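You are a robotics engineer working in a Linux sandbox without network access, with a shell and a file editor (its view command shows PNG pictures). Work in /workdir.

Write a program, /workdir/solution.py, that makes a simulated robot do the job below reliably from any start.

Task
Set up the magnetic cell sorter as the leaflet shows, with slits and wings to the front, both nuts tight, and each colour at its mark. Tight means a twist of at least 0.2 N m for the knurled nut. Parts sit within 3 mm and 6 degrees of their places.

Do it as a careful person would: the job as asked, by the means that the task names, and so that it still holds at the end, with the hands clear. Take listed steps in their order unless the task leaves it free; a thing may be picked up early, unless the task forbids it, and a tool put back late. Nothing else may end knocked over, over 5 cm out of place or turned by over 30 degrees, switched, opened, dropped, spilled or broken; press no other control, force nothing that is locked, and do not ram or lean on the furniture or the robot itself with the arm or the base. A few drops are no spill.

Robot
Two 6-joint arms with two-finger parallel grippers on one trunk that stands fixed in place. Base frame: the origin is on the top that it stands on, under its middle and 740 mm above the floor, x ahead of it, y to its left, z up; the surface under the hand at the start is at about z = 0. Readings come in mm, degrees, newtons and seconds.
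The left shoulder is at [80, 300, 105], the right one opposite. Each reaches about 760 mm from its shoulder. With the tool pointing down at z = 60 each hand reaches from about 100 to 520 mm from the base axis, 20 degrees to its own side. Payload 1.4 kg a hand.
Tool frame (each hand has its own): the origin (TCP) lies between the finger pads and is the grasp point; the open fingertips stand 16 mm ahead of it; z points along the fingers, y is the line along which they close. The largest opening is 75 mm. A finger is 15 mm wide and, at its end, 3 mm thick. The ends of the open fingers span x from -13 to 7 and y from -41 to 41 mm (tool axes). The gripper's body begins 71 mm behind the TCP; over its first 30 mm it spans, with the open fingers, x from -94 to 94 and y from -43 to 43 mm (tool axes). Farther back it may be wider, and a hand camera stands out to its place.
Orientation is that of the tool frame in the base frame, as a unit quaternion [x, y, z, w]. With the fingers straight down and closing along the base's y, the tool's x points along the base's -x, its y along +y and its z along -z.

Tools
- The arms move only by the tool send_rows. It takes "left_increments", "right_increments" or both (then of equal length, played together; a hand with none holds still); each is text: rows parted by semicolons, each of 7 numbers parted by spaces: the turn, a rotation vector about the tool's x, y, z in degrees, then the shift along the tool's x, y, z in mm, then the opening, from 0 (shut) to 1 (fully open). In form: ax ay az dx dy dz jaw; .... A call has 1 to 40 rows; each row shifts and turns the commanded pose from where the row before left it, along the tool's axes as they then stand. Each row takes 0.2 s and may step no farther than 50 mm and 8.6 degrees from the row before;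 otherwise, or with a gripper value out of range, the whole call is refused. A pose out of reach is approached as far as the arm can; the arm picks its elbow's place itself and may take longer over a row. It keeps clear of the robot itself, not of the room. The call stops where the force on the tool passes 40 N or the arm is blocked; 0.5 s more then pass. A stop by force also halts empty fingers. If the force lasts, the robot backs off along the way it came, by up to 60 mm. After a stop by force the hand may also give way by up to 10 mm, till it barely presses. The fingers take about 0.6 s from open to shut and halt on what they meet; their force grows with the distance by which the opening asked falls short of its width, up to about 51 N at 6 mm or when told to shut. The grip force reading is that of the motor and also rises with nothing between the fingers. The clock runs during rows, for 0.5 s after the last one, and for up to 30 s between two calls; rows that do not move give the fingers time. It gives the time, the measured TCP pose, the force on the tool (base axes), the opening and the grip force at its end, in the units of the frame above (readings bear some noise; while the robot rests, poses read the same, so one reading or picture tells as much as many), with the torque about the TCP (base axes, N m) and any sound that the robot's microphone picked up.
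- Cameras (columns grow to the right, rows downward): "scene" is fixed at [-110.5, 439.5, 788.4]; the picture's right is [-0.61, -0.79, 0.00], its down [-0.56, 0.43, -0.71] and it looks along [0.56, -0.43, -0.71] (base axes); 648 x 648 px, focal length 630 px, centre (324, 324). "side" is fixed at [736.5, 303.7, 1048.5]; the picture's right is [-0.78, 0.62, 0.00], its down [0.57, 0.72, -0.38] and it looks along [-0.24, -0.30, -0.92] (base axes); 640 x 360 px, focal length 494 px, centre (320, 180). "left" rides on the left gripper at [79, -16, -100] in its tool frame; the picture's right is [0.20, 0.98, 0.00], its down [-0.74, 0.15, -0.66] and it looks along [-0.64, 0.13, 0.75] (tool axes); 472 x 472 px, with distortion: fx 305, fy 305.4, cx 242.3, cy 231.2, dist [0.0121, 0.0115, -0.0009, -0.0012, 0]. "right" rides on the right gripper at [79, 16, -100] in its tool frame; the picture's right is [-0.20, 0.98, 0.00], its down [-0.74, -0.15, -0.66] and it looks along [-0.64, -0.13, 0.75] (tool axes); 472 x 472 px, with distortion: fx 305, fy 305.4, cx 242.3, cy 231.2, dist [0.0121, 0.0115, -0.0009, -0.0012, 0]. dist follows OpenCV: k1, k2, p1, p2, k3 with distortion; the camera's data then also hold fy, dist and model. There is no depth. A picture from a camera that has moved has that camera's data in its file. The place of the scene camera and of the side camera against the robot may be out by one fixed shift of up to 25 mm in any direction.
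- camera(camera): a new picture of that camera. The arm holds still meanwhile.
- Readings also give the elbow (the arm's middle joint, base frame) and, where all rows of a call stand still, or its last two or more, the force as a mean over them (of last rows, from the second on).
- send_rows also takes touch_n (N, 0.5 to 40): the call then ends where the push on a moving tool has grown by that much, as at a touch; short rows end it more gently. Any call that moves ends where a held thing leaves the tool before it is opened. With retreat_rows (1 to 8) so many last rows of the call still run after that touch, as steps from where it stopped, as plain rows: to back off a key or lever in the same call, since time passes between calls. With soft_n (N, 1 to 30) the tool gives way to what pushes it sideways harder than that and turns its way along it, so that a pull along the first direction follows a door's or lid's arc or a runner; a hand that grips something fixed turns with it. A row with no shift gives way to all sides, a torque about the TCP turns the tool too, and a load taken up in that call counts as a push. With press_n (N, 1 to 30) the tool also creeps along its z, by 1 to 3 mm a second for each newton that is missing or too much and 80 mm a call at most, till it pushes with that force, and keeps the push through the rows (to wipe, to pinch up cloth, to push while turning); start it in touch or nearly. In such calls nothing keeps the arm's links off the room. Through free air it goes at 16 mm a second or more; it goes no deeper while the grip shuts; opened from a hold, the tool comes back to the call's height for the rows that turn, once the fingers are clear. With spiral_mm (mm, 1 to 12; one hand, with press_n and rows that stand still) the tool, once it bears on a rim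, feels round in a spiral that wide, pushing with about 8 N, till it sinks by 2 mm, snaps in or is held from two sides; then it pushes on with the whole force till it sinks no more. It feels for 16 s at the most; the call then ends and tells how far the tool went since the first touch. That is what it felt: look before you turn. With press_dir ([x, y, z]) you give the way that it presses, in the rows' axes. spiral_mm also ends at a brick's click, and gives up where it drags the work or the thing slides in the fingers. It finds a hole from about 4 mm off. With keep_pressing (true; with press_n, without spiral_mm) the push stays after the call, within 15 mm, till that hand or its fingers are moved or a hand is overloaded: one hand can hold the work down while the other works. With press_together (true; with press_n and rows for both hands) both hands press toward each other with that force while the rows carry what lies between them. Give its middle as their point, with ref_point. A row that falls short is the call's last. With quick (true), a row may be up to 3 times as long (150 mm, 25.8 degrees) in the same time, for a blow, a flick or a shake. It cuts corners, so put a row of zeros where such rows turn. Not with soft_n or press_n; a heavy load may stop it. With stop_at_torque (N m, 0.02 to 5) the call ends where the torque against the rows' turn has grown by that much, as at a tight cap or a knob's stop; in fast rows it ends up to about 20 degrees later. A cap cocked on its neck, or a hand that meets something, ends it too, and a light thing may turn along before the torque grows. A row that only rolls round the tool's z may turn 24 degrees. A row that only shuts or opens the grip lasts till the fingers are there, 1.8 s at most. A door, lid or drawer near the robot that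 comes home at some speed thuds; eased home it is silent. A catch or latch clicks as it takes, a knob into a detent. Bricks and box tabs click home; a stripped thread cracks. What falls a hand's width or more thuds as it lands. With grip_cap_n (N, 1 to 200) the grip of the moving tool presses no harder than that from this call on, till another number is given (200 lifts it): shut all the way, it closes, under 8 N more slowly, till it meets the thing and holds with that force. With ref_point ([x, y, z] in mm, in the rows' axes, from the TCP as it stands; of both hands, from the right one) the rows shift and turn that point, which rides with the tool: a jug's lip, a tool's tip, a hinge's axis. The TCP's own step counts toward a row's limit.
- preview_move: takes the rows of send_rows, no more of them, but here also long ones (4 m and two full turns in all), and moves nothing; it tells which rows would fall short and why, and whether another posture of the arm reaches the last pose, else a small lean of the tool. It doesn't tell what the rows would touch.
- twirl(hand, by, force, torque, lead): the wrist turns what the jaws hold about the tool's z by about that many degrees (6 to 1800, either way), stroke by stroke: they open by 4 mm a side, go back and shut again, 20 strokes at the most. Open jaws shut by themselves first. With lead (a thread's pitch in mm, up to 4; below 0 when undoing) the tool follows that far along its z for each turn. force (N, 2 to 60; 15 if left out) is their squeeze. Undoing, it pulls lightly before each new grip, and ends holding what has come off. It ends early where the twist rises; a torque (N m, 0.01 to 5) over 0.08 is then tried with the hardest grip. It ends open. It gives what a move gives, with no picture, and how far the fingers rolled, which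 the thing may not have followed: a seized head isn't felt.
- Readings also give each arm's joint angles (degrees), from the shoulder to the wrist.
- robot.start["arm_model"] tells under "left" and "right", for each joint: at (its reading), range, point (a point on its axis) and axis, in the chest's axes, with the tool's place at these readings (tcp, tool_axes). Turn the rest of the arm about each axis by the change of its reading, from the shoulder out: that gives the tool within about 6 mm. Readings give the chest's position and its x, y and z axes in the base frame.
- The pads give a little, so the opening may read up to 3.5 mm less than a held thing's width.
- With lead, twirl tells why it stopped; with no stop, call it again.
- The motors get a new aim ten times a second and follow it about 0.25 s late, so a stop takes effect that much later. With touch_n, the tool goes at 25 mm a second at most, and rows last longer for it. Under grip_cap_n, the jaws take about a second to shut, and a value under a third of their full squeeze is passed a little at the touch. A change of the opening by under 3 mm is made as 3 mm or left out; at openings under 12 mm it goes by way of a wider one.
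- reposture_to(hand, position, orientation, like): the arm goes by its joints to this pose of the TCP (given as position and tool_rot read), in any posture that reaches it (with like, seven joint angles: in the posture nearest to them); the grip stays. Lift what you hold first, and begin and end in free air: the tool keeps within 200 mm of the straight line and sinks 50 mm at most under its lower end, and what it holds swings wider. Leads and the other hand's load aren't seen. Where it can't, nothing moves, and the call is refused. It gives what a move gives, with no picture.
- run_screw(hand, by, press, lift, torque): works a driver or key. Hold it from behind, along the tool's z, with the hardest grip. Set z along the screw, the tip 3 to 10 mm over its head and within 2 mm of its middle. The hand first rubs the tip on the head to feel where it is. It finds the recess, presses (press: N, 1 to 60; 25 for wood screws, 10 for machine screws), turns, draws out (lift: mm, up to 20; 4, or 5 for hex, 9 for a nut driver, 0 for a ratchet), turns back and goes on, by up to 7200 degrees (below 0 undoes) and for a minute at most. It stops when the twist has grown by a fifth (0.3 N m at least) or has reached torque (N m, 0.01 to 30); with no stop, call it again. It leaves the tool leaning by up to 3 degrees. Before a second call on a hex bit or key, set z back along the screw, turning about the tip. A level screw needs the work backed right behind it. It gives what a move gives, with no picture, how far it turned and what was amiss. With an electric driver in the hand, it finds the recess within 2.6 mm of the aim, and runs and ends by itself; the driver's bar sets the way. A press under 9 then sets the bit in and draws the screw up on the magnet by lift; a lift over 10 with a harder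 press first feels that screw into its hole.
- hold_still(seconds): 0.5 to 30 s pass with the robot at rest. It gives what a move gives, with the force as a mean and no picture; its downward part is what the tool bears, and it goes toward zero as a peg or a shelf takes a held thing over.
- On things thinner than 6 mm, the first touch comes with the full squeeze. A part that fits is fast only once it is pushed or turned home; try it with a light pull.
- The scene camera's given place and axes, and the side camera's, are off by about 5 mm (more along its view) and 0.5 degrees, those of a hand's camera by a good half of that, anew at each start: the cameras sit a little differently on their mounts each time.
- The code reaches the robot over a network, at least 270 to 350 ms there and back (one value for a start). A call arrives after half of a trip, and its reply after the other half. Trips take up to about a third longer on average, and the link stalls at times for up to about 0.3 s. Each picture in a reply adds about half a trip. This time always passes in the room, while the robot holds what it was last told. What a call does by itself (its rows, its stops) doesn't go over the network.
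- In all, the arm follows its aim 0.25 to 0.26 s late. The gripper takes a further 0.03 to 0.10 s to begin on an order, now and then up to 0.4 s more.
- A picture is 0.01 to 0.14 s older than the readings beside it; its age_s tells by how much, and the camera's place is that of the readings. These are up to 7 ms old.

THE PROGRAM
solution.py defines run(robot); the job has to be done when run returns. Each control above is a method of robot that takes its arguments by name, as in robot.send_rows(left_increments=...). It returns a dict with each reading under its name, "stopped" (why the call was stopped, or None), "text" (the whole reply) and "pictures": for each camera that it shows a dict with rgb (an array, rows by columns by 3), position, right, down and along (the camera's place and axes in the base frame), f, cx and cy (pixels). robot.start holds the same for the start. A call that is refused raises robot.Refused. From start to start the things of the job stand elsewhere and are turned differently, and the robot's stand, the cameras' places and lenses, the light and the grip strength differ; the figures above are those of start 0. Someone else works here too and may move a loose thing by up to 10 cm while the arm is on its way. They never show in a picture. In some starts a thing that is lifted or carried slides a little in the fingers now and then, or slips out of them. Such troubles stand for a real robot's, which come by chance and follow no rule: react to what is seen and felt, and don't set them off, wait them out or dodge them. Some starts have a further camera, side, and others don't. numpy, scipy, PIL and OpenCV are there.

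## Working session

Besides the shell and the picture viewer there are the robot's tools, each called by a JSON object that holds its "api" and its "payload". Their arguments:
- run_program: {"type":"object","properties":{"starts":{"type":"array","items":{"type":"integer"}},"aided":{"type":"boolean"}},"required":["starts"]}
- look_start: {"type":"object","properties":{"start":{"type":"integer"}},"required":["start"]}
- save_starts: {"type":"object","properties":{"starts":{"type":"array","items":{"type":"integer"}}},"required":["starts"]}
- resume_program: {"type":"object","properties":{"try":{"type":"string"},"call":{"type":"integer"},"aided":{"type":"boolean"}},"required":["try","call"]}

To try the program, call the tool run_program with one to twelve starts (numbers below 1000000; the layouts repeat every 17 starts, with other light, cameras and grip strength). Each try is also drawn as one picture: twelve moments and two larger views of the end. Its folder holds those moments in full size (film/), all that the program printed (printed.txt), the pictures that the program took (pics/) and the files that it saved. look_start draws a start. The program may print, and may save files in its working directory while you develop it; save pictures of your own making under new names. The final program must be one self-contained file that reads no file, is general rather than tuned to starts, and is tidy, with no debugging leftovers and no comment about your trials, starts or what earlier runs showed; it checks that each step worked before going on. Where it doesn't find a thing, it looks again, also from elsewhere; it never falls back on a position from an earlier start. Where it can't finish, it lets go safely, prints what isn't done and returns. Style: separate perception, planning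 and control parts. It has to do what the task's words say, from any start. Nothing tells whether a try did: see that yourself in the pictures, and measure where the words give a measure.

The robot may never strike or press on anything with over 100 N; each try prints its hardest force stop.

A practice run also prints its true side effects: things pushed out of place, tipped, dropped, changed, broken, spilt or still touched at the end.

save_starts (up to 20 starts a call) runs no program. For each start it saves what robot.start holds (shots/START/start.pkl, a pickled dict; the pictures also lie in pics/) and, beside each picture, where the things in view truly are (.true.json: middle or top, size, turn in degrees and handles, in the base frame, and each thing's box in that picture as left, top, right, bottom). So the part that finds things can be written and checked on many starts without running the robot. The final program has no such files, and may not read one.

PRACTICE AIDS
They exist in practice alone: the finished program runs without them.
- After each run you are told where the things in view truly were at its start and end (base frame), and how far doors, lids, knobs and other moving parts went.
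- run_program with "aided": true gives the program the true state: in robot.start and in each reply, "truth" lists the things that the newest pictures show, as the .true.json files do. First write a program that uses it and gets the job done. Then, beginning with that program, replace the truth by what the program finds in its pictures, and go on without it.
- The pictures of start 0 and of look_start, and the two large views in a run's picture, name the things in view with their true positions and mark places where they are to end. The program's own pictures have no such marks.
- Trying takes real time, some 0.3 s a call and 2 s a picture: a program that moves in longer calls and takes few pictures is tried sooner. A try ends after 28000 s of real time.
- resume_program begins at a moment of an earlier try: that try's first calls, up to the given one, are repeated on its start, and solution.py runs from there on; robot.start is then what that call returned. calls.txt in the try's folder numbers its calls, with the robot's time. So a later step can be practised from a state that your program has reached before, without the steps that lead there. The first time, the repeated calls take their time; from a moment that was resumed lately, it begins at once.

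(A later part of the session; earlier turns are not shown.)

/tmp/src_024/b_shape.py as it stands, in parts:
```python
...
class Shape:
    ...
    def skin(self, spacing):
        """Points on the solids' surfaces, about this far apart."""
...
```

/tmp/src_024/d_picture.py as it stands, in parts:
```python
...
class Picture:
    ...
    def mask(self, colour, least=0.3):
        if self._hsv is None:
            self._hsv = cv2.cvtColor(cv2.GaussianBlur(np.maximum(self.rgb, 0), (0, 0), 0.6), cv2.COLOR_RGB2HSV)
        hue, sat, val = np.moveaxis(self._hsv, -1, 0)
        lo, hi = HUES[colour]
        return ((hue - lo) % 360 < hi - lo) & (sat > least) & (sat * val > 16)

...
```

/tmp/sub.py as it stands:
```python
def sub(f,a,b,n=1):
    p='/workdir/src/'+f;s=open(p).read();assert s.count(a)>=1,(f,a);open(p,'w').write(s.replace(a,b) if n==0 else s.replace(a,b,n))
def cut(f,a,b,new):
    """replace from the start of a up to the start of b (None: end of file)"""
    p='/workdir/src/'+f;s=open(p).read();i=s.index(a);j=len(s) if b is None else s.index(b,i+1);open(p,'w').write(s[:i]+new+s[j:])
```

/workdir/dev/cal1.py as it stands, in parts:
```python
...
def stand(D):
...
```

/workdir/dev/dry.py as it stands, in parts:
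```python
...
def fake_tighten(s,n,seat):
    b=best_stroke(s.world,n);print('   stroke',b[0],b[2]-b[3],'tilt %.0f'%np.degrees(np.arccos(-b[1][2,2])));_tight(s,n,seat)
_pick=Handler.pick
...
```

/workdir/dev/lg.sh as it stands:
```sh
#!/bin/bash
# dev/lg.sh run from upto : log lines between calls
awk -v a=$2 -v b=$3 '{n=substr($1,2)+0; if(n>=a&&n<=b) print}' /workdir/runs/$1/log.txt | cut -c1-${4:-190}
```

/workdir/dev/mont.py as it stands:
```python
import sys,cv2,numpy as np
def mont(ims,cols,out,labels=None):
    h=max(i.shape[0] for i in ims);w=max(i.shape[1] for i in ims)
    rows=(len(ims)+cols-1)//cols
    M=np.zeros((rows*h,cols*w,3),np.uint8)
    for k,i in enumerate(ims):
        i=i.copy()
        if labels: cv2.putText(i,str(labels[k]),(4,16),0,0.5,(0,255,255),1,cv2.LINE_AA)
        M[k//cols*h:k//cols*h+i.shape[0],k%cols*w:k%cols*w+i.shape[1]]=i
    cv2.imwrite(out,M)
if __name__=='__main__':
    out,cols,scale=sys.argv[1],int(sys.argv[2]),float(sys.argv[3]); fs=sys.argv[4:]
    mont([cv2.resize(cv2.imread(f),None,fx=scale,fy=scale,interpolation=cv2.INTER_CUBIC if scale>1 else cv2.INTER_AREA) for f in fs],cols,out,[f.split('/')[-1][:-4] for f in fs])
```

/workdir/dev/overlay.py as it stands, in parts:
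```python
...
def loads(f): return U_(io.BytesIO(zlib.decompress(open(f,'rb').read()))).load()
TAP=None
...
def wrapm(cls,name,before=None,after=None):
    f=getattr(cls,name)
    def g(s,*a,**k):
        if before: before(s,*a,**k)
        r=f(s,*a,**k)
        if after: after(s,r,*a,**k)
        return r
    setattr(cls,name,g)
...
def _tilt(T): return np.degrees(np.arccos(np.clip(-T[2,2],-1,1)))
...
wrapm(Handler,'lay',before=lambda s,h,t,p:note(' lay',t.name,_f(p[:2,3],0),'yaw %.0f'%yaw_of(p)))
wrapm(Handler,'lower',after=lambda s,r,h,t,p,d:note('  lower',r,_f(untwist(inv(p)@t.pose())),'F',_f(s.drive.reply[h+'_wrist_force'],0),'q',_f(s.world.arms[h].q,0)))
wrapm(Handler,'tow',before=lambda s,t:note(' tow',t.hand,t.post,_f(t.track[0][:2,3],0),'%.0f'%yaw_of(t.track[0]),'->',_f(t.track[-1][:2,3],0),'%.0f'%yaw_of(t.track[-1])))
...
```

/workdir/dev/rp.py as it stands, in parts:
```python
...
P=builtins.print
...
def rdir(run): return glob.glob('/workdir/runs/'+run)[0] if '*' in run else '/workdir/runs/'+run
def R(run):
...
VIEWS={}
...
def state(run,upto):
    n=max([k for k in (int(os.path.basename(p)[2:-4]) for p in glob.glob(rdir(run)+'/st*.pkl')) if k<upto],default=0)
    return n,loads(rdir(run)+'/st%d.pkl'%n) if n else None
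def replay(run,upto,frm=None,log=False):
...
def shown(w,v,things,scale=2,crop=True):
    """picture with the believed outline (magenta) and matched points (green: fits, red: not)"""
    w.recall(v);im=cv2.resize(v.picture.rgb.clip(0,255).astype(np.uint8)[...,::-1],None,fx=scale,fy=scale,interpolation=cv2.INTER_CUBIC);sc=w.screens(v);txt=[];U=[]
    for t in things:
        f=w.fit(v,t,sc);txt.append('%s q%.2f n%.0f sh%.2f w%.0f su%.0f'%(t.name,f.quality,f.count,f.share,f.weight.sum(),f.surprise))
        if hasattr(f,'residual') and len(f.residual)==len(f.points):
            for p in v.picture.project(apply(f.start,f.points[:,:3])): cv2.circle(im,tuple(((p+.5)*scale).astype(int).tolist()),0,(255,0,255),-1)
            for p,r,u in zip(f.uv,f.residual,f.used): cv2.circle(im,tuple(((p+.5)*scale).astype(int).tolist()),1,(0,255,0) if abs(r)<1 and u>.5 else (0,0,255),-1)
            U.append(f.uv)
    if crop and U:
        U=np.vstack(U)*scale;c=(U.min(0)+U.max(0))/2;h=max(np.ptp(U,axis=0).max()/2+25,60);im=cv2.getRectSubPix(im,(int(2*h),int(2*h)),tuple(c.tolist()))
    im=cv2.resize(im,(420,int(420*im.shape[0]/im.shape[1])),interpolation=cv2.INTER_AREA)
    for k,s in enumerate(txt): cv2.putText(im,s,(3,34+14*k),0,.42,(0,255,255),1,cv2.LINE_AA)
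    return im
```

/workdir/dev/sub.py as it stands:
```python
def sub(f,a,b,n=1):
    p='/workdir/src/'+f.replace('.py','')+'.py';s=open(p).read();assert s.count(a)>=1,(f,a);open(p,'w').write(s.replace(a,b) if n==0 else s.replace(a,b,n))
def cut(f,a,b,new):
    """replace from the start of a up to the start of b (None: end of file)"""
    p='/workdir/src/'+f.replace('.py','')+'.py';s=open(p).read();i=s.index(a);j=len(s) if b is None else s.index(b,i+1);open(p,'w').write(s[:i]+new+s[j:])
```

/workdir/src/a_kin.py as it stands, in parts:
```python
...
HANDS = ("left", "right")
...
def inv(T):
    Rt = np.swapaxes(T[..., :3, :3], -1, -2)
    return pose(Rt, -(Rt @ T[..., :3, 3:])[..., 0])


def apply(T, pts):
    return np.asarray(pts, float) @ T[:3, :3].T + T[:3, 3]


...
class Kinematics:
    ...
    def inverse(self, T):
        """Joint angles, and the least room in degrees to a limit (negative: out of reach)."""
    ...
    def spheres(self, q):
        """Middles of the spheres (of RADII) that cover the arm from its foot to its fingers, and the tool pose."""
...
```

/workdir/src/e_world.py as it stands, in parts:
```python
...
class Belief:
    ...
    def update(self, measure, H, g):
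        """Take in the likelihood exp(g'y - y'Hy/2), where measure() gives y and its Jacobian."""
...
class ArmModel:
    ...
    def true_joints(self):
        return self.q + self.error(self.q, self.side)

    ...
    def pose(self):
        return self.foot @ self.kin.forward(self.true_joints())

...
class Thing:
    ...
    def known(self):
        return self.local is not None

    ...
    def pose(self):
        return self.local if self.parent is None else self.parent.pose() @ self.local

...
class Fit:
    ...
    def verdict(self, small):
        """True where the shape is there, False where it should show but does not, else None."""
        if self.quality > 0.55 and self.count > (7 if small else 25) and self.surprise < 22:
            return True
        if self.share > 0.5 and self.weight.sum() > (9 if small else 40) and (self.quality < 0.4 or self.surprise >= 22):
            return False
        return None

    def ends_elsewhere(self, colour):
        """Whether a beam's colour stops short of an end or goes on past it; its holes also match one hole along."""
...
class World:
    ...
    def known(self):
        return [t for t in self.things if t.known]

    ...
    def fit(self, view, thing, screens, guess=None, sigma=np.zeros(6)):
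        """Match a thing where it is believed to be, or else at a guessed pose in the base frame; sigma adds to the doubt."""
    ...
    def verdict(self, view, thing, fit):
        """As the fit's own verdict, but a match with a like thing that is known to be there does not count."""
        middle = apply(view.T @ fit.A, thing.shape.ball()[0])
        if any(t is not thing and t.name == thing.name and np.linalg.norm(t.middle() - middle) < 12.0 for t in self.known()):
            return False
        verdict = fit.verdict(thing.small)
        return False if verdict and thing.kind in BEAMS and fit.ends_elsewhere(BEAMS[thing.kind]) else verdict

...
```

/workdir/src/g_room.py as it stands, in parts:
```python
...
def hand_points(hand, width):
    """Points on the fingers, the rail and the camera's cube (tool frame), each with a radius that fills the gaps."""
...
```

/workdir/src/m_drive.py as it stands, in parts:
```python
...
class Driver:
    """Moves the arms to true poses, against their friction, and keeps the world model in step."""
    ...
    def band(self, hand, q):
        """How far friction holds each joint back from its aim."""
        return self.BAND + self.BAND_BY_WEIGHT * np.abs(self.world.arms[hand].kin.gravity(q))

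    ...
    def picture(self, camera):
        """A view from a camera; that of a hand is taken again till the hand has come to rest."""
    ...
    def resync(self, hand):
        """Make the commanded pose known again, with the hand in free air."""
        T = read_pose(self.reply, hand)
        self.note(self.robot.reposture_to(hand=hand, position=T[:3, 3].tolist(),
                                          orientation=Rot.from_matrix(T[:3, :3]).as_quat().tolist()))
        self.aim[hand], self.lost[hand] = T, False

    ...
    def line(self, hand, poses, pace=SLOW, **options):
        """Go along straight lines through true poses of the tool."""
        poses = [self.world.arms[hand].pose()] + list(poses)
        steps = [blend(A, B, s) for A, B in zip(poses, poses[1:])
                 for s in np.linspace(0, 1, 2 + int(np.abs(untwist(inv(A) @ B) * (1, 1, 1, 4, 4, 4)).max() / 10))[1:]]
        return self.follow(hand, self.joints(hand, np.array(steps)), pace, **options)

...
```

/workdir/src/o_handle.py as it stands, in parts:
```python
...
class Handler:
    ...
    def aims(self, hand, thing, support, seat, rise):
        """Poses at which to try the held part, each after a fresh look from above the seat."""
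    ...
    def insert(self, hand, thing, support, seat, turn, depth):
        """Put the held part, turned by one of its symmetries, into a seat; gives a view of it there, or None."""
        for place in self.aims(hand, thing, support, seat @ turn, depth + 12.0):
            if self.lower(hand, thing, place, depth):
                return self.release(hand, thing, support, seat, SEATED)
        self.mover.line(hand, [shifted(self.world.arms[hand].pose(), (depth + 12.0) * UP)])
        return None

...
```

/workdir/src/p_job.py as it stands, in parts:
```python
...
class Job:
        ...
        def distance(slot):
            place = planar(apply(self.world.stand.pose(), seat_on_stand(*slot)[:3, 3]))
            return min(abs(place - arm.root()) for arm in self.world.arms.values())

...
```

View /tmp/o.png

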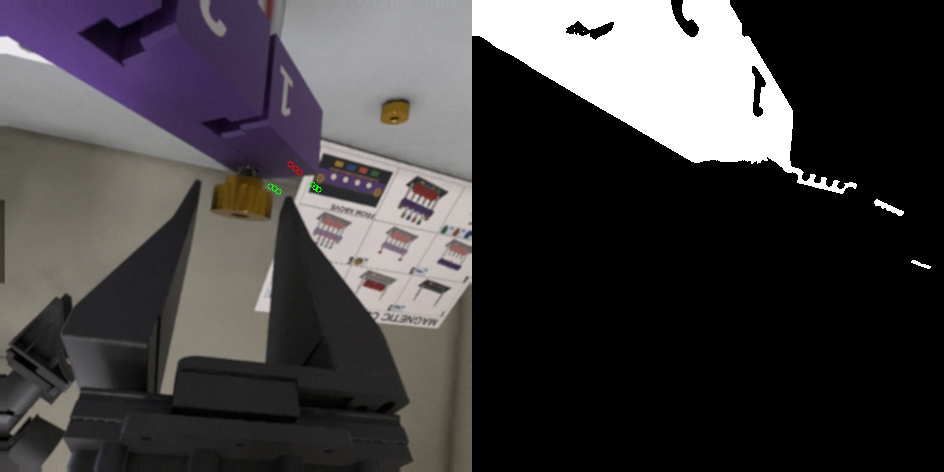

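```bash
cd /workdir; python3 - <<'E'
import sys;sys.path.insert(0,'dev')
from sub import sub,cut
sub('e_world','''        verdict = fit.verdict(thing.small)
        return False if verdict and thing.kind in BEAMS and fit.ends_elsewhere(BEAMS[thing.kind]) else verdict
''','''        verdict = fit.verdict(thing.small)
        return verdict and not (thing.kind in BEAMS and thing.parent is None and fit.ends_elsewhere(BEAMS[thing.kind]))
''')
sub('e_world','self.picture.mask(colour, 0.2)[row, column] == past','self.picture.mask(colour, 0.25 if past else 0.12)[row, column] == past')
E
for x in "22 440 470" "24 418 445" "25 235 262"; do set -- $x; echo "== $1"; dev/lg.sh 024_start$1 $2 $3 165; done
```

```text
== 22
[440 945s]   lower False (0.2 -1.7 5.1 -0.6 -0.1 0.0) F (-3 2 6) q (31 4 111 33 88 -4)
[442 947s]   look left seen 8 missed [] | green tube True err(-1 4 -0) stand True err(-1 3 0) yaw 0 (27.3 0.0 55.8)
[445 953s]   lower False (0.9 -0.6 29.2 -0.4 0.0 0.2) F (0 -0 5) q (31 4 106 39 88 -4)
[447 954s]   look left seen 9 missed [] | green tube True err(-1 3 0) stand True err(-1 3 0) yaw 0 (27.3 -0.0 55.8)
[453 965s]   lower False (0.0 -1.1 5.5 -0.9 -0.0 0.0) F (-3 3 6) q (31 4 112 33 88 -4)
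[455 967s]   look left seen 8 missed [] | green tube True err(-2 4 -0) stand True err(-2 3 0) yaw 0 (27.3 0.0 55.8)
[460 977s]   lower False (-0.8 -0.8 6.0 -0.6 0.1 -0.1) F (-2 3 9) q (31 4 111 33 88 -5)
[461 979s] >> Trouble: the green tube does not go into its seat.
[464 986s] STOP out of reach
[464 986s] >> Putting the green tube back.
[468 994s]   look left seen 14 missed [] | green tube True err(-0 4 0) stand None err(-2 3 0) yaw 0 (27.3 0.0 55.7)
== 24
[421 859s]   lower False (-1.1 -0.1 6.7 0.1 0.5 0.0) F (-0 0 7) q (21 17 96 36 87 -0)
[423 862s]   look left seen 6 missed [] | green tube True err(4 1 -0) stand True err(5 1 0) yaw 0 (28.2 -0.3 55.9)
[426 867s]   lower False (-0.2 -0.5 28.6 -0.2 0.1 -0.1) F (1 -1 2) q (21 17 90 42 87 -1)
[427 869s] >> Trouble: the green tube does not go into its seat.
[430 875s] STOP out of reach
[430 875s] >> Putting the green tube back.
[434 882s]   look left seen 14 missed [] | green tube True err(4 1 1) stand True err(5 1 0) yaw 0 (28.4 -0.2 55.6)
[440 892s]   lower True (-0.7 0.2 1.0 0.1 0.1 -0.1) F (-0 -1 6) q (47 -14 130 34 96 19)
[444 897s]   look left seen 16 missed [] | green tube True err(6 0 -1) stand True err(5 1 0) yaw 0
[444 897s] >> Taking the green tube.
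[444 897s]  grasp left green tube (264 101 41) tilt 30 grip (2 -1 62) q (48 -16 133 35 98 16)
== 25
[241 507s]   lower False (1.4 -1.6 12.1 -0.3 -0.4 -0.2) F (0 -1 7) q (22 20 90 42 86 -6)
[242 509s] >> Trouble: the green tube does not go into its seat.
[245 516s] STOP out of reach
[245 516s] >> Putting the green tube back.
[250 524s]   look left seen 13 missed [] | green tube True err(5 -0 0) stand True err(5 0 0) yaw -0 (28.7 -0.1 56.3)
[259 538s]   lower True (-0.4 0.1 0.5 0.0 -0.2 -0.1) F (-2 0 2) q (62 -14 130 50 114 60)
```

```bash
cd /workdir; dev/lg.sh 024_start22 405 440 150; dev/lg.sh 024_start25 190 242 150; dev/lg.sh 024_start24 444 470 150
```

```text
[408 894s]   look left seen 8 missed [] | green tube True err(-2 4 1) stand True err(-1 3 0) yaw 0 (28.7 -0.0 54.8)
[417 905s]   unsettled (0.0 1.1 -0.3 0.1 0.0 0.3)
[418 907s]   lower False (-0.2 -1.6 29.1 -0.4 0.0 -0.1) F (-0 -1 5) q (31 2 108 37 87 -4)
[420 909s]   look left seen 8 missed [] | green tube True err(-1 3 0) stand True err(-1 3 0) yaw 0 (28.4 -0.1 55.0)
[422 913s]   look right seen 5 missed [] | green tube True err(-1 3 -0) stand True err(-1 3 0) yaw 0 (28.3 -0.0 55.2)
[432 932s]   lower False (-0.7 -1.1 6.1 -0.5 0.1 -0.1) F (-4 2 6) q (31 4 111 34 88 -5)
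[434 934s]   look left seen 9 missed [] | green tube True err(-1 3 0) stand True err(-1 3 0) yaw 0 (27.3 0.0 55.8)
[440 945s]   lower False (0.2 -1.7 5.1 -0.6 -0.1 0.0) F (-3 2 6) q (31 4 111 33 88 -4)
[199 440s]   lower False (0.8 -0.4 9.4 -0.1 -0.1 -0.1) F (-1 -0 3) q (22 20 91 40 86 -6)
[201 442s]   look left seen 7 missed [] | green tube True err(5 1 0) stand True err(6 0 0) yaw 0 (29.1 -0.0 55.9)
[203 446s]   look right seen 5 missed [] | green tube True err(6 1 1) stand True err(5 0 0) yaw -0 (29.3 -0.1 55.5)
[211 461s]   lower False (0.9 0.4 12.9 0.0 -0.3 0.0) F (0 0 7) q (22 20 89 42 86 -6)
[213 463s]   look left seen 7 missed [] | green tube True err(5 1 1) stand True err(5 0 0) yaw -0 (28.9 -0.1 55.8)
[218 472s]   lower False (1.8 0.4 10.9 0.0 -0.5 0.1) F (0 1 7) q (23 20 90 41 86 -6)
[220 474s]   look left seen 7 missed [] | green tube True err(6 -0 1) stand True err(5 0 0) yaw -0 (28.8 -0.2 55.9)
[224 481s]   lower False (1.5 0.5 29.2 0.0 -0.5 -0.1) F (4 -1 6) q (23 20 86 46 86 -6)
[226 483s]   look left seen 7 missed [] | green tube True err(6 0 1) stand True err(5 0 0) yaw -0 (28.8 -0.2 56.0)
[231 492s]   lower False (1.3 0.6 12.2 0.1 -0.4 0.1) F (-0 1 6) q (23 20 90 42 87 -6)
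[233 494s]   look left seen 7 missed [] | green tube True err(5 0 1) stand True err(5 0 0) yaw -0 (28.7 -0.2 56.1)
[241 507s]   lower False (1.4 -1.6 12.1 -0.3 -0.4 -0.2) F (0 -1 7) q (22 20 90 42 86 -6)
[242 509s] >> Trouble: the green tube does not go into its seat.
[444 897s]   look left seen 16 missed [] | green tube True err(6 0 -1) stand True err(5 1 0) yaw 0
[444 897s] >> Taking the green tube.
[444 897s]  grasp left green tube (264 101 41) tilt 30 grip (2 -1 62) q (48 -16 133 35 98 16)
[446 899s]   look left seen 16 missed [] | green tube True err(6 0 -1) stand True err(5 1 0) yaw 0
[450 906s]   shut 10.6
[454 913s]   look left seen 12 missed [] | green tube True err(5 1 0) stand True err(5 1 0) yaw 0 (27.7 -0.1 55.2)
[461 925s]   lower True (-0.7 0.2 0.6 -0.2 0.2 -0.1) F (-5 1 1) q (16 23 88 48 66 -47)
[465 930s]   look left seen 14 missed [] | green tube True err(5 0 -1) stand True err(5 1 0) yaw 0
[465 930s] >> Taking the orange tube.
[465 930s]  grasp left orange tube (349 77 42) tilt 30 grip (2 -1 62) q (39 1 118 32 94 8)
[467 934s]   look left seen 14 missed [] | orange tube True err(6 1 -0) stand True err(5 1 0) yaw 0
[470 940s]   shut 10.9
```

```bash
cd /workdir; cat > /tmp/b.py <<'E'
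import os;os.environ['SRC']='/tmp/src_024'
exec(open('/workdir/dev/rp.py').read())
ims=[]
for run,upto,frm in (('024_start25',211,190),('024_start22',432,405)):
    J=replay(run,upto,frm);w=J.world;a=w.arms['left'];pts,g=hand_points('left',12);X=apply(a.pose(),pts);P(run,TAP.n,'tilt',_tilt(a.pose()))
    for t in w.known():
        if t.held: continue
        d=t.shape.distance(apply(inv(t.pose()),X));k=d.argmin()
        B=apply(a.foot,a.kin.spheres(a.true_joints())[0]);e=t.shape.distance(apply(inv(t.pose()),B))-a.kin.RADII
        if d[k]<40: P('  ',t.name,d[k].round(1),'hand pt',pts[k],'in thing',apply(inv(t.pose()),X[k]),'sphere',e.argmin(),e.min().round())
    P('  tool in stand',(inv(w.stand.pose())@a.pose())[:3]); P('  post tops in tool',apply(inv(a.pose())@w.stand.pose(),np.array([[-98,10.4,154],[98,10.4,154.]])))
    ims+=[VIEWS[n].picture.rgb.clip(0,255).astype(np.uint8)[...,::-1] for n in sorted(VIEWS)[-2:]]
cv2.imwrite('/tmp/o.png',np.vstack([np.hstack(ims[:2]),np.hstack(ims[2:])]))
E
OMP_NUM_THREADS=1 python3 /tmp/b.py; sed -n '/^def gripper_shape/,/^def trunk/p' src/c_parts.py
```

```text
024_start25 211 tilt 28.793028786830092
   stand 13.0 hand pt [-37.27 -19.99 -33.09] in thing [-81.21  12.39 140.03] sphere 17 -11.0
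   rack 28.8 hand pt [ 6.   6.  15.3] in thing [-59.78  -6.88  64.8 ] sphere 19 38.0
  tool in stand [[  0.84   0.27  -0.46 -59.62]
 [  0.23  -0.96  -0.14  -2.64]
 [ -0.48   0.01  -0.88  93.22]]
  post tops in tool [[ -58.65  -22.51  -37.3 ]
 [ 106.89   30.49 -127.88]]
024_start22 432 tilt 29.686945160060898
   stand 16.2 hand pt [-37.27 -19.99 -33.09] in thing [-78.18  13.84 132.62] sphere 17 -11.0
   rack 21.3 hand pt [ 6.   6.  15.3] in thing [-57.92  -5.11  57.3 ] sphere 19 31.0
  tool in stand [[  0.84   0.26  -0.48 -57.52]
 [  0.22  -0.97  -0.13  -1.64]
 [ -0.5    0.01  -0.87  85.54]]
  post tops in tool [[ -65.27  -21.64  -41.74]
 [  99.35   28.95 -135.31]]
def gripper_shape(width):
    """The gripper's solids and its fingers' outline, in the tool frame."""
    s = Shape()
    s.STEP = 1.5
    knuckle = [(6, 0, -12), (-22, 0, -12), (6, 7.7, -12), (-22, 7.7, -12)]
    tip = knuckle + [(6, 0, 15.3), (-7.5, 0, 15.3), (6, 3, 15.3), (-7.5, 3, 15.3)]
    root = knuckle + [(7, 23, -48), (9, 25, -70), (9, 3, -70), (-64, 3, -70), (-64, 25, -70)]
    for side in (-1, 1):
        at = lambda *points: (np.array(points, float) + (0, width / 2, 0)) * (1, side, 1)
        out = np.array([0.0, side, 0.0])
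        s.hull(at(*tip))
        s.hull(at(*root))
        s.line(*at((5.58, 2.84, 15.13), (5.49, 7.66, -11.75)), out, "dark", trim=2)
        s.line(*at((5.49, 7.66, -11.75), (5.95, 21.13, -45)), out, "dark", trim=4)
        s.line(*at((-7.03, -0.28, 15.13), (-57.6, 2.64, -42)), -out, "dark", trim=4)
        s.line(*at((5.58, 0.9, 15.13), (5.58, 1.8, 15.13)), UP, "dark", weight=3, trim=0)
    s.box((-87, -max(45, width / 2 + 33), -90), (5, max(45, width / 2 + 33), -62))
    s.drum(-44, 0, -166, -90, 31)
    return s


@lru_cache(maxsize=None)
def trunk_shape():
```

View /tmp/o.png

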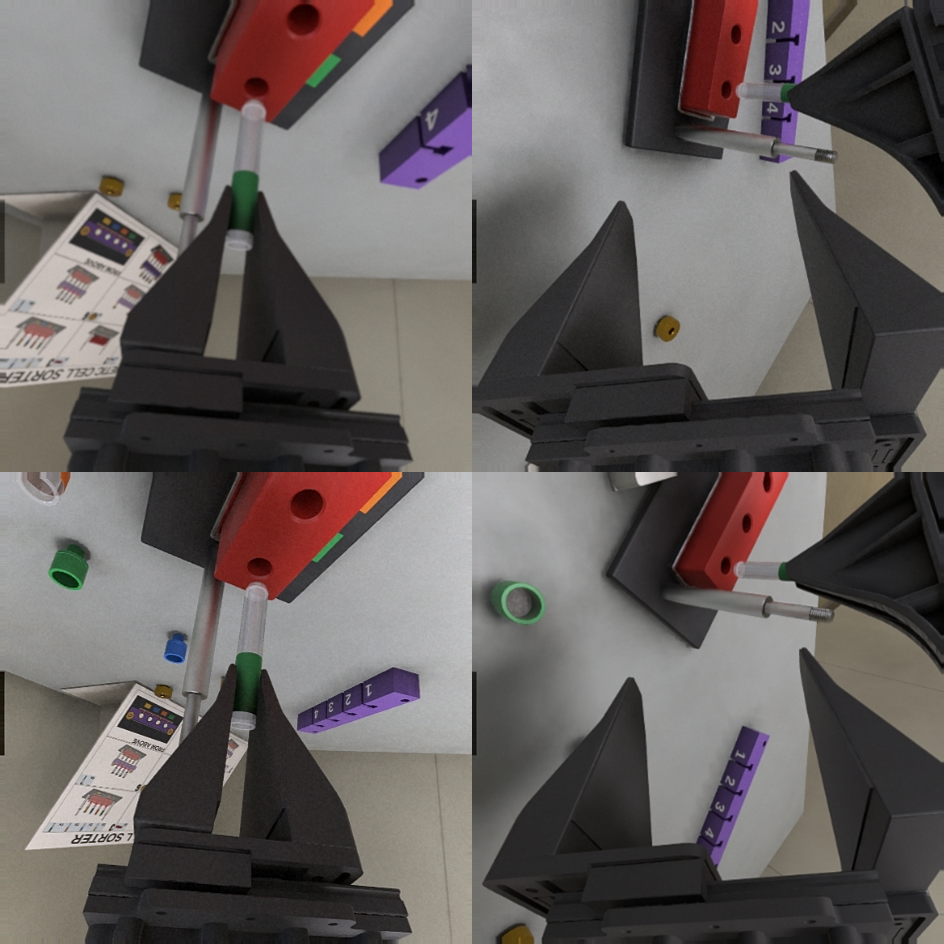

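```bash
cd /workdir; python3 - <<'E'
import sys;sys.path.insert(0,'dev')
from sub import sub,cut
sub('c_parts','knuckle = [(6, 0, -12), (-22, 0, -12), (6, 7.7, -12), (-22, 7.7, -12)]','knuckle = [(6, 0, -12), (-31, 0, -12), (6, 7.7, -12), (-31, 7.7, -12)]')
sub('c_parts','(-64, 3, -70), (-64, 25, -70)]','(-87, 3, -70), (-87, 25, -70)]')
E
grep -n "has met\|fingers met\|does not go" runs/024_start*/log.txt | cut -c1-130
cat > /tmp/b.py <<'E'
import os;os.environ['SRC']='/tmp/src_024'
exec(open('/workdir/dev/rp.py').read())
s=open('/workdir/src/c_parts.py').read();G={};G.update(globals());exec(s[s.index('def gripper_shape'):s.index('@lru_cache(maxsize=None)\ndef trunk')],G)
def near(run,upto,frm=None,hand=None):
    J=replay(run,upto,frm);w=J.world;hand=hand or J.mover.busy;a=w.arms[hand];pts=np.vstack([G['gripper_shape'](round(a.width)).skin(4.),hand_points(hand,int(a.width))[0]]);X=apply(a.pose(),pts);P(run,TAP.n,hand,'tilt %.0f'%_tilt(a.pose()),'low %.0f'%X[:,2].min(),pts[X[:,2].argmin()],a.q,J.drive.reply[hand+'_wrist_force'])
    for t in w.known():
        if t.held: continue
        d=t.shape.distance(apply(inv(t.pose()),X));k=d.argmin()
        B=apply(a.foot,a.kin.spheres(a.true_joints())[0]);e=(t.shape.distance(apply(inv(t.pose()),B))-a.kin.RADII)[:17]
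        if d[k]<14 or e.min()<10: P('  ',t.name,d[k].round(1),'hand pt',pts[k],'in thing',apply(inv(t.pose()),X[k]),'sphere',e.argmin(),e.min().round())
    return J
for a in sys.argv[1:]:
    r,n=a.split('@');near('024_start'+r,int(n))
E
```

```text
runs/024_start17/log.txt:109:[303 553s] >> Trouble: the bar does not go into its seat.
runs/024_start20/log.txt:60:[130 291s] >> Trouble: the fingers met 0 mm in place of 22 mm.
runs/024_start20/log.txt:312:[851 1640s] >> Trouble: the hand has met something on its way to the grip.
runs/024_start22/log.txt:227:[461 979s] >> Trouble: the green tube does not go into its seat.
runs/024_start22/log.txt:425:[1107 2203s] >> Trouble: the column does not go into its seat.
runs/024_start22/log.txt:441:[1162 2300s] >> Trouble: the column does not go into its holder.
runs/024_start23/log.txt:104:[221 479s] >> Trouble: the fingers met 0 mm in place of 38 mm.
runs/024_start23/log.txt:146:[338 652s] >> Trouble: the rack does not go into its seat.
runs/024_start24/log.txt:186:[427 869s] >> Trouble: the green tube does not go into its seat.
runs/024_start25/log.txt:102:[242 509s] >> Trouble: the green tube does not go into its seat.
runs/024_start28/log.txt:207:[573 1159s] >> Trouble: the hand has met something on its way to the grip.
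runs/024_start30/log.txt:63:[211 394s] >> Trouble: the fingers met 0 mm in place of 26 mm.
runs/024_start32/log.txt:88:[203 427s] >> Trouble: the hand has met something on its way to the grip.
runs/024_start32/log.txt:120:[294 574s] >> Trouble: the hand has met something on its way to the grip.
runs/024_start32/log.txt:140:[340 647s] >> Trouble: the hand has met something on its way to the grip.
```

```bash
cd /workdir; OMP_NUM_THREADS=1 python3 /tmp/b.py 20@851 28@573 32@203 32@294 32@340 30@210 20@129 2>&1 | grep -v Trouble; dev/lg.sh 024_start22 1040 1170 140 | grep -v "look" | head -30; dev/lg.sh 024_start17 230 330 140 | grep -v " look" | head -24
```

```text
024_start20 851 right tilt 35 low 12 [  6.  -18.5  15.3] [55.95 46.43 64.8  35.52 96.34 13.44] [3.3, 6.3, 1.1]
   yellow strainer 3.8 hand pt [ 4.5 18.   6.2] in thing [-10.45  10.26  20.3 ] sphere 16 75.0
024_start28 573 right tilt 47 low 8 [ 6.  23.5 15.3] [ 23.39  61.28  44.92  29.47 106.39  15.55] [-3.3, -1.5, 0.2]
   nut 7.2 hand pt [  2.62 -20.5   10.18] in thing [ -1.05 -19.86  14.02] sphere 16 80.0
024_start32 203 right tilt 35 low 55 [  6.  -16.5  15.3] [ 60.41  41.59  62.24  48.81  66.79 -34.09] [4.3, 4.8, 1.9]
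   orange tube 5.4 hand pt [ 4.5 13.   6.2] in thing [-11.19  -1.43  59.  ] sphere 16 67.0
024_start32 294 right tilt 44 low 9 [ 6.  28.5 15.3] [27.47 59.59 45.72 31.48 99.48 10.58] [-1.4, -2.4, -1.7]
   bar 6.9 hand pt [  6. -25. -12.] in thing [54.38 24.22 29.99] sphere 16 64.0
024_start32 340 right tilt 40 low 8 [ 6.  23.5 15.3] [ 30.76  54.03  51.67  53.52 124.9   56.41] [3.9, 2.7, 2.0]
   nut 5.9 hand pt [ 6.  20.  15.3] in thing [ 7.02 17.25  8.39] sphere 16 83.0
024_start30 210 right tilt 30 low 4 [ 6.  23.5 15.3] [52.49 28.56 93.99 26.18 94.91  4.86] [-2.9, -3.5, -0.5]
   nut 6.9 hand pt [-3.  20.   6.2] in thing [-13.71  13.97  16.06] sphere 16 80.0
024_start20 129 right tilt 19 low 7 [ 6.  18.5 15.3] [ 24.94  19.38 105.37  37.26  88.76  -1.67] [-1.5, -1.5, 2.2]
   orange strainer 7.0 hand pt [ -1.5  -18.     3.17] in thing [  9.   -15.41  20.91] sphere 16 71.0
[1041 2089s] >> Taking the column.
[1041 2089s]  grasp left column (207 2 52) tilt 25 grip (2 -0 73) q (71 11 102 61 113 75)
[1048 2101s]   shut 15.9
[1058 2118s]   lower False (-2.1 0.1 24.2 -0.3 0.8 -0.0) F (3 -1 3) q (24 -2 92 62 76 -23)
[1067 2137s]   lower False (-0.4 0.6 23.3 -0.3 0.5 0.0) F (4 -2 6) q (24 1 89 64 76 -23)
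[1081 2157s]   lower False (-2.8 -0.3 16.6 -0.6 1.2 0.1) F (1 -2 4) q (24 -1 93 61 76 -23)
[1090 2172s]   lower False (-0.8 -0.0 4.1 -0.3 0.8 0.2) F (2 -1 4) q (25 -1 95 59 77 -23)
[1098 2186s]   lower False (-2.6 -1.0 5.6 -0.3 0.9 0.1) F (3 -1 6) q (25 -1 96 58 76 -23)
[1106 2201s]   lower False (-2.9 1.2 5.4 -0.1 1.1 -0.2) F (3 -1 3) q (24 -2 96 58 76 -23)
[1107 2203s] >> Trouble: the column does not go into its seat.
[1110 2210s] STOP out of reach
[1110 2210s] >> Putting the column back.
[1121 2228s]   lower False (-2.9 1.1 16.4 0.6 0.7 -0.3) F (1 -0 3) q (77 9 101 62 126 82)
[1131 2249s]   lower False (-2.6 1.3 23.3 0.5 0.6 0.1) F (1 0 3) q (75 9 99 64 123 82)
[1139 2262s]   lower False (-4.3 1.8 17.3 0.7 1.0 -0.3) F (1 -1 5) q (76 9 101 62 123 82)
[1145 2272s]   lower False (-2.0 1.1 24.0 0.6 0.5 0.0) F (-0 -2 4) q (75 10 98 66 123 85)
[1154 2286s]   lower False (-4.0 -0.5 23.0 0.2 0.9 0.1) F (2 -0 3) q (74 10 97 66 121 84)
[1161 2298s]   lower False (-4.1 1.8 15.4 0.5 0.9 -0.4) F (1 -1 4) q (74 10 99 64 121 83)
[1162 2300s] >> Trouble: the column does not go into its holder.
[1165 2307s] STOP out of reach
[237 462s]   unsettled (-18.4 14.0 6.1 2.8 2.0 3.7)
[238 465s]   lower False (7.0 19.1 40.0 3.2 -0.8 -3.3) F (8 2 -4) q (46 29 63 52 76 -24)
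[241 469s]   unsettled (17.1 -8.4 -0.8 -1.7 -2.7 -3.7)
[254 489s]   unsettled (6.7 -2.4 0.5 -0.2 -0.8 -1.5)
[255 491s]   lower False (-1.0 -7.8 42.4 -0.7 0.6 1.4) F (3 3 -4) q (47 28 64 52 70 -24)
[258 495s]   unsettled (4.9 -1.7 2.0 -0.7 -0.6 -0.9)
[268 506s]   unsettled (1.6 -1.0 0.2 -0.1 0.2 -0.2)
[269 509s]   lower False (-2.3 -2.7 41.9 0.2 0.6 0.5) F (6 8 -0) q (47 28 64 52 71 -24)
[280 522s]   unsettled (0.4 -0.2 1.7 -0.5 0.4 0.1)
[281 524s]   lower False (-0.3 -1.3 41.8 0.3 0.4 0.0) F (-1 -0 -2) q (47 29 63 52 72 -24)
[293 537s]   unsettled (1.2 0.4 -1.5 0.3 0.2 -0.1)
[294 539s]   lower False (-1.7 -2.6 41.5 0.1 0.5 0.4) F (-0 -0 -5) q (47 29 63 52 71 -24)
[302 550s]   lower False (-0.7 1.9 41.3 0.2 0.4 -0.0) F (5 4 -3) q (47 29 63 52 72 -24)
[303 553s] >> Trouble: the bar does not go into its seat.
[306 561s] STOP out of reach
[306 561s] >> Putting the bar back.
[306 561s]  lay bar (379 -257) yaw 141
[317 578s] >> Taking the bar.
[317 578s]  grasp right bar (378 -255 15) tilt 30 grip (42 -0 20) q (22 2 129 34 115 57)
[323 587s]   unsettled (-1.5 -0.1 -1.8 0.2 -0.3 0.3)
[324 589s]   shut 35.9
```

```bash
cd /workdir; python3 - <<'E'
import sys;sys.path.insert(0,'dev')
from sub import sub,cut
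sub('n_move','''    def line(self, hand, poses, pace=Driver.SLOW):
''','''    def line(self, hand, poses, pace=Driver.SLOW):
        self.busy = hand
''')
E
for x in "20 845 851" "28 567 573" "32 197 203" "32 288 294" "32 334 340" "30 203 211" "20 125 130" "17 215 240" "22 1162 1200"; do set -- $x; echo "== $1"; dev/lg.sh 024_start$1 $2 $3 160 | grep -v "Taking\|Trouble" | head -9; done
```

```text
== 20
[845 1630s]   look right seen 14 missed [] | column True err(6 2 -2) yaw -0 stand True err(5 2 -0) yaw -0
[845 1630s]  grasp right yellow strainer (379 163 14) tilt 35 grip (-2 -2 23) q (57 46 67 32 96 10)
[847 1634s]   look right seen 2 missed [] | yellow strainer True err(3 1 -0) stand None err(5 2 -0) yaw -0
[851 1640s]   unsettled (-4.4 0.4 -4.7 -0.1 -0.5 0.1)
== 28
[569 1153s]   look right seen 3 missed [] | nut True err(184 -178 -142) stand None err(2 2 0) yaw 0 (666.8 -72.7 -0.1)
[573 1159s]   unsettled (-1.2 -0.8 -5.5 0.3 0.5 0.7)
== 32
[197 417s]   look right seen 7 missed [] | green tube True err(3 3 -1) stand True err(4 2 0) yaw 0
[197 417s]  grasp right orange tube (282 181 42) tilt 35 grip (-0 -3 62) q (61 41 66 46 67 -36)
[199 421s]   look right seen 3 missed [] | orange tube True err(1 1 -0) stand None err(4 2 0) yaw 0
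[203 427s]   unsettled (-1.4 -2.1 -4.5 0.0 -0.4 -0.5)
== 32
[290 568s]   look right seen 2 missed [] | bar True err(1 4 0) yaw 0 stand None err(4 2 -0) yaw 0
[294 574s]   unsettled (-1.8 -1.1 -5.4 1.2 0.3 0.7)
== 32
[334 636s]   look right seen 5 missed [] | bar True err(3 3 -1) yaw 0 stand True err(4 2 -0) yaw 0
[334 636s]  grasp right nut (572 -77 8) tilt 40 grip (-6 3 18) q (31 54 55 49 124 54)
[336 641s]   look right seen 4 missed [] | nut True err(-107 50 -0) stand True err(4 2 -0) yaw 0 (571.1 -78.6 -0.0)
[340 647s]   unsettled (1.6 0.4 -6.5 1.1 -0.9 0.4)
== 30
[205 383s]   look right seen 7 missed [] | bar True err(-3 5 -0) yaw 1 stand True err(-1 5 -0) yaw -0
[205 383s]  grasp right nut (357 69 8) tilt 30 grip (-4 -4 19) q (52 30 94 27 93 7)
[207 387s]   look right seen 2 missed [] | nut True err(-3 4 -0) stand None err(-1 6 -0) yaw -0 (356.7 69.5 -0.0)
== 20
[125 268s]   look left seen 4 missed [] | nut True err(46 -93 -0) stand True err(3 3 0) yaw 0 (683.1 -129.0 -0.0)
[125 268s]  locate nut True (683 -128 0) yaw -0 up 1.00 err(46 -92 0)
[125 268s] >> Setting the orange strainer aside.
[125 268s]  grasp right orange strainer (407 -135 14) tilt 20 grip (-1 -1 24) q (25 19 105 36 88 -5)
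[128 285s]   look right seen 6 missed [] | orange strainer True err(4 3 0) stand True err(4 5 0) yaw 0
== 17
[216 425s]   look left seen 2 missed [] | bar True err(6 -4 0) yaw -0 stand None err(10 -3 0) yaw 0
[216 425s]  grasp right bar (379 -258 15) tilt 40 grip (3 -0 20) q (20 3 131 23 123 52)
[219 434s]   look right seen 1 missed [] | bar True err(6 -3 0) yaw -0 stand None err(10 -3 0) yaw 0
[222 440s]   shut 35.9
[227 451s]   unsettled (-16.5 13.4 14.4 2.7 0.9 3.8)
[228 451s]   look right seen 4 missed ['orange tube'] | bar True err(7 -5 -0) yaw -0 TILT 4 stand None err(10 -3 0) yaw 0 (10.7 0.2 16.9)
[237 462s]   unsettled (-18.4 14.0 6.1 2.8 2.0 3.7)
[238 465s]   lower False (7.0 19.1 40.0 3.2 -0.8 -3.3) F (8 2 -4) q (46 29 63 52 76 -24)
== 22
[1165 2307s] STOP out of reach
[1167 2310s]   look left seen 8 missed [] | column True err(-1 3 -1) yaw 0 stand True err(-1 3 0) yaw 0 (34.9 -0.1 65.6)
[1174 2323s]   lower True (-1.7 -0.1 0.5 0.1 0.4 0.1) F (5 -2 3) q (24 -2 97 57 76 -21)
[1178 2328s]   look left seen 7 missed [] | column True err(-2 4 -1) yaw 0 stand True err(-1 3 0) yaw 0
[1178 2328s] >> Laying the column down for another grip.
[1178 2328s]  grasp left column (116 -2 52) tilt 20 grip (1 -2 73) q (81 1 114 46 94 14)
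[1180 2332s]   look left seen 9 missed [] | column True err(-0 3 -0) yaw 1 stand None err(-1 3 0) yaw 0
[1182 2337s]   shut 15.9
[1186 2343s]   look left seen 8 missed [] | column True err(-1 5 -1) yaw 2 stand None err(-1 3 0) yaw 0 (22.2 0.0 69.4)
```

```bash
cd /workdir; cat > /tmp/b.py <<'E'
import os;os.environ['SRC']='/tmp/src_024'
exec(open('/workdir/dev/rp.py').read())
def aft(s,r,h,aims,*a,**k):
    if TAP.n>=FROM:
        a=s.world.arms[h];qa=a.kin.inverse(aims[-1])[0];P(TAP.n,len(aims),'q',a.q,'aim-q',qa-a.q,'sag',s.sag[h],'z %.1f'%a.pose()[2,3])
wrapm(Driver,'send',after=aft)
for x in sys.argv[1:]:
    r,a,b=x.split(',');FROM=int(a);P(r);J=replay('024_start'+r,int(b),int(a)-2);P('band',J.drive.band('right',J.world.arms['right'].q))
E
OMP_NUM_THREADS=1 python3 /tmp/b.py 32,198,203 32,335,340 17,223,238
```

```text
32
198 14 q [ 59.28  37.01  58.04  57.67  67.19 -35.25] aim-q [ 0.61  0.78 -0.2   0.28 -0.33  0.  ] sag [ 0.11 -1.04  0.79  0.24  0.27  0.08] z 122.7
200 8 q [ 60.6   40.81  64.03  47.34  67.17 -33.99] aim-q [ 0.8  -0.02  2.27 -1.14  0.75  0.96] sag [ 0.19 -0.76  0.64  0.09  0.24  0.17] z 69.3
201 1 q [ 60.44  41.8   63.22  48.94  66.65 -34.2 ] aim-q [ 0.35 -0.39  1.45 -0.66 -0.3   0.39] sag [ 0.19 -0.76  0.64  0.09  0.24  0.17] z 63.4
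202 1 q [ 60.4   41.56  62.46  48.51  66.82 -34.08] aim-q [ 0.26 -1.96  1.56 -0.74  0.05  0.09] sag [ 0.22 -0.89  0.8  -0.16  0.22  0.22] z 70.0
203 1 q [ 60.41  41.59  62.24  48.81  66.79 -34.09] aim-q [ 0.21 -0.93  2.36 -0.47  0.22  0.2 ] sag [ 0.22 -0.9   0.96 -0.17  0.19  0.19] z 70.7
[203] Trouble: the hand has met something on its way to the grip.
band [0.25 1.02 0.5  0.52 0.48 0.4 ]
32
335 17 q [ 32.55  50.43  44.44  64.21 124.56  57.44] aim-q [-0.12 -0.56  2.1  -0.28  0.98  0.87] sag [ 0.14 -1.89 -0.44  2.66  0.22 -0.23] z 84.7
337 9 q [ 30.46  52.31  53.22  52.17 124.41  55.63] aim-q [-0.34 -0.36  2.6  -0.87 -0.37 -0.24] sag [ 0.14 -1.89 -0.44  2.66  0.22 -0.23] z 32.6
338 1 q [ 30.65  54.04  51.    53.89 125.33  56.53] aim-q [-0.05 -0.77  1.78 -0.31  0.5   0.18] sag [ 0.14 -1.89 -0.44  2.66  0.22 -0.23] z 28.0
339 1 q [ 30.71  54.08  50.72  54.   124.83  56.5 ] aim-q [ 0.05 -1.92  2.98 -0.81 -0.22 -0.19] sag [ 0.1  -1.88 -0.04  2.26  0.18 -0.22] z 28.6
340 1 q [ 30.76  54.03  51.67  53.52 124.9   56.41] aim-q [ 0.05 -1.82  2.32 -0.62  0.13 -0.13] sag [ 0.1  -1.88  0.36  1.86  0.19 -0.22] z 24.4
[340] Trouble: the hand has met something on its way to the grip.
band [0.25 1.09 0.5  0.52 0.48 0.4 ]
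17
223 1 q [ 20.59   2.94 131.07  25.04 125.98  51.83] aim-q [-0.09 -0.45 -0.84 -1.56  2.23 -0.02] sag [-0.06  0.02 -0.18  0.01  0.25  0.01] z 20.5
224 5 q [ 20.81   0.9  127.21  32.96 126.05  51.98] aim-q [-0.38 -2.28 -1.8  -1.64  2.22 -0.37] sag [-0.06  0.02 -0.18  0.01  0.25  0.01] z 41.6
225 18 q [ 46.01  32.26  57.03  57.6   76.45 -23.14] aim-q [ 1.52 -1.03 -2.38 -2.22 -4.73 -0.99] sag [-0.06  0.02 -0.18  0.01  0.25  0.01] z 170.2
226 1 q [ 46.05  31.7   57.82  56.97  76.39 -23.16] aim-q [ 2.4  -3.49 -2.17 -2.31 -7.24 -1.19] sag [ 0.77 -0.52 -0.69  0.17 -2.89 -0.17] z 172.4
227 1 q [ 46.05  31.72  57.8   57.    76.37 -23.25] aim-q [ 2.56 -4.1  -1.51 -2.9  -7.37 -1.2 ] sag [ 0.77 -0.73 -0.85  0.3  -2.89 -0.17] z 172.2
229 5 q [ 46.1   30.72  59.66  55.18  76.35 -23.47] aim-q [ 2.36 -3.51 -0.5  -3.83 -8.45 -1.06] sag [ 0.77 -0.73 -0.85  0.3  -2.89 -0.28] z 170.4
230 1 q [ 46.12  30.58  59.9   54.99  76.49 -23.48] aim-q [ 2.35 -3.16 -1.78 -1.96 -8.17 -1.21] sag [ 0.77 -0.73 -0.85  0.3  -2.89 -0.28] z 170.6
231 1 q [ 46.16  30.55  59.9   55.01  76.52 -23.45] aim-q [ 2.48 -3.35 -1.59 -2.09 -8.57 -1.39] sag [ 0.77 -0.84 -0.9   0.4  -3.29 -0.28] z 170.9
232 1 q [ 46.18  30.57  59.87  55.03  76.48 -23.58] aim-q [ 2.68 -3.53 -1.56 -1.94 -8.69 -1.47] sag [ 0.77 -0.84 -0.9   0.4  -3.29 -0.28] z 170.8
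233 1 q [ 46.21  30.39  60.05  54.9   76.49 -23.61] aim-q [ 2.96 -3.56 -1.77 -1.57 -8.93 -1.21] sag [ 0.77 -0.84 -0.9   0.4  -3.29 -0.43] z 171.8
234 1 q [ 46.31  30.47  59.95  54.96  76.63 -23.66] aim-q [ 3.3  -3.5  -1.53 -2.01 -9.38 -1.31] sag [ 0.77 -1.01 -0.94  0.56 -3.29 -0.43] z 171.3
235 1 q [ 46.26  30.5   59.86  55.05  76.71 -23.74] aim-q [ 2.61 -3.62 -1.52 -1.86 -9.14 -1.47] sag [ 1.17 -1.13 -0.92  0.56 -3.69 -0.43] z 171.3
236 1 q [ 46.28  30.43  59.97  54.96  76.66 -23.53] aim-q [ 2.76 -3.68 -1.7  -1.81 -9.42 -0.83] sag [ 1.17 -1.13 -0.9   0.64 -4.09 -0.54] z 171.5
237 1 q [ 46.28  30.58  59.65  55.25  76.59 -23.69] aim-q [ 2.97 -4.1  -1.29 -2.1  -9.58 -1.29] sag [ 1.17 -1.13 -0.92  0.71 -4.09 -0.58] z 171.3
238 12 q [ 46.26  28.94  62.89  52.16  76.34 -23.73] aim-q [  2.51  -2.9   -0.87  -2.78 -10.    -1.02] sag [ 1.17 -1.35 -0.86  0.7  -4.49 -0.63] z 171.8
band [0.25 0.92 0.5  0.52 0.48 0.4 ]
```

```bash
cd /workdir; cat > /tmp/b.py <<'E'
exec(open('/workdir/dev/rp.py').read())
for run in ('024_start32','024_start20','024_start28','024_start30'):
    P(run)
    ns=sorted(int(os.path.basename(p)[2:-4]) for p in glob.glob(rdir(run)+'/st*.pkl'))
    P(' '.join('%d:%.1f/%.1f'%(n,*(np.abs(J.drive.sag[h]).max() for h in HANDS)) for n in ns[::1 if run[-2:]=='32' else 2] for J in [loads(rdir(run)+'/st%d.pkl'%n)]))
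    L=R(run);P([(n,L[n][1]['hand'][0]) for n in L if L[n][0]=='reposture_to'])
    S=Counter(re.sub(r'[-\d.]+','#',l)[:90] for n in L for l in L[n][2].get('text','').split('\n') if ':' not in l[:24] or 'short' in l) if 0 else None
import re
C=Counter(re.sub(r'[-\d.]+','#',l)[:110] for n,e in R('024_start32').items() for l in e[2].get('text','').split('\n'));P([k for k,v in C.items() if v<200])
E
OMP_NUM_THREADS=1 python3 /tmp/b.py
```

```text
024_start32
0:0.0/0.0 32:0.3/0.2 49:1.7/0.1 66:2.0/2.8 85:0.6/2.8 106:0.6/0.9 126:0.2/1.3 152:0.3/1.0 160:0.3/1.0 173:0.3/1.3 181:0.3/0.9 197:0.3/1.0 211:0.3/1.0 220:0.3/0.9 236:0.3/0.9 243:0.3/0.8 261:0.3/0.8 271:0.3/3.1 287:0.2/3.1 303:0.2/2.0 312:0.2/2.3 334:0.2/2.7 349:0.2/1.9 359:0.2/2.0 377:0.2/1.4 542:0.2/1.9 561:0.2/1.9 569:0.2/1.9 578:0.4/1.9 586:0.2/1.9 594:0.3/1.9 602:0.3/1.9 610:0.3/1.9 618:0.4/1.9 627:1.0/1.9 635:0.4/1.9 643:0.5/1.9
[(2, 'l'), (4, 'r'), (44, 'r'), (61, 'l')]
024_start20
0:0.0/0.0 51:0.2/2.8 86:0.2/2.8 125:0.3/2.8 157:0.3/1.8 188:0.2/1.1 226:0.3/1.1 248:0.3/1.4 273:0.3/1.4 301:0.3/1.1 319:0.3/1.2 346:0.3/1.5 374:0.8/1.4 408:0.8/1.6 539:0.8/2.2 565:0.8/2.0 727:0.8/2.3 756:0.8/2.1 786:0.7/2.1 816:0.6/1.9 845:0.6/1.9 868:0.6/2.3 885:0.6/2.1 903:0.6/1.8 921:0.6/1.8 941:0.4/2.1
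[(2, 'l'), (4, 'r'), (46, 'l'), (64, 'l'), (99, 'l')]
024_start28
0:0.0/0.0 57:0.2/0.2 93:0.6/0.3 130:0.5/0.2 171:0.9/0.2 209:0.4/0.2 230:0.5/0.2 251:0.5/0.3 272:0.3/0.3 292:0.4/0.3 313:0.4/0.3 340:0.4/0.5 388:0.4/0.5 566:1.0/0.5 591:0.8/1.0 756:0.8/0.9 798:0.7/1.9 826:0.7/1.9 850:0.6/1.9 884:0.6/1.5 904:0.6/1.7 923:0.5/1.9 943:1.0/1.4 985:1.0/1.6 1004:0.9/2.7
[(2, 'l'), (4, 'r')]
024_start30
0:0.0/0.0 51:0.3/0.1 70:0.3/0.3 92:0.3/0.2 115:0.3/0.2 133:0.3/0.2 158:0.3/0.3 183:0.3/0.2 220:0.3/0.4 240:0.3/0.5 396:0.3/0.4 569:0.3/0.5 592:0.3/0.6 611:0.3/0.5 632:0.3/0.6 657:0.3/0.8 673:0.3/0.6 688:0.3/0.7 707:0.3/0.7 726:0.3/1.0
[(2, 'l'), (4, 'r')]
["left joints allow a turn about the tool's z of: [#, #]", 'taken', 'stopped in row # (right hand): the arm was blocked (hand on something outside); the commanded pose is now the ', 'left_mean force: [#, #, #]', 'right_mean force: [#, #, #]', 'stopped in row # (left hand): the arm was blocked (hand on something outside); the commanded pose is now the m']
```

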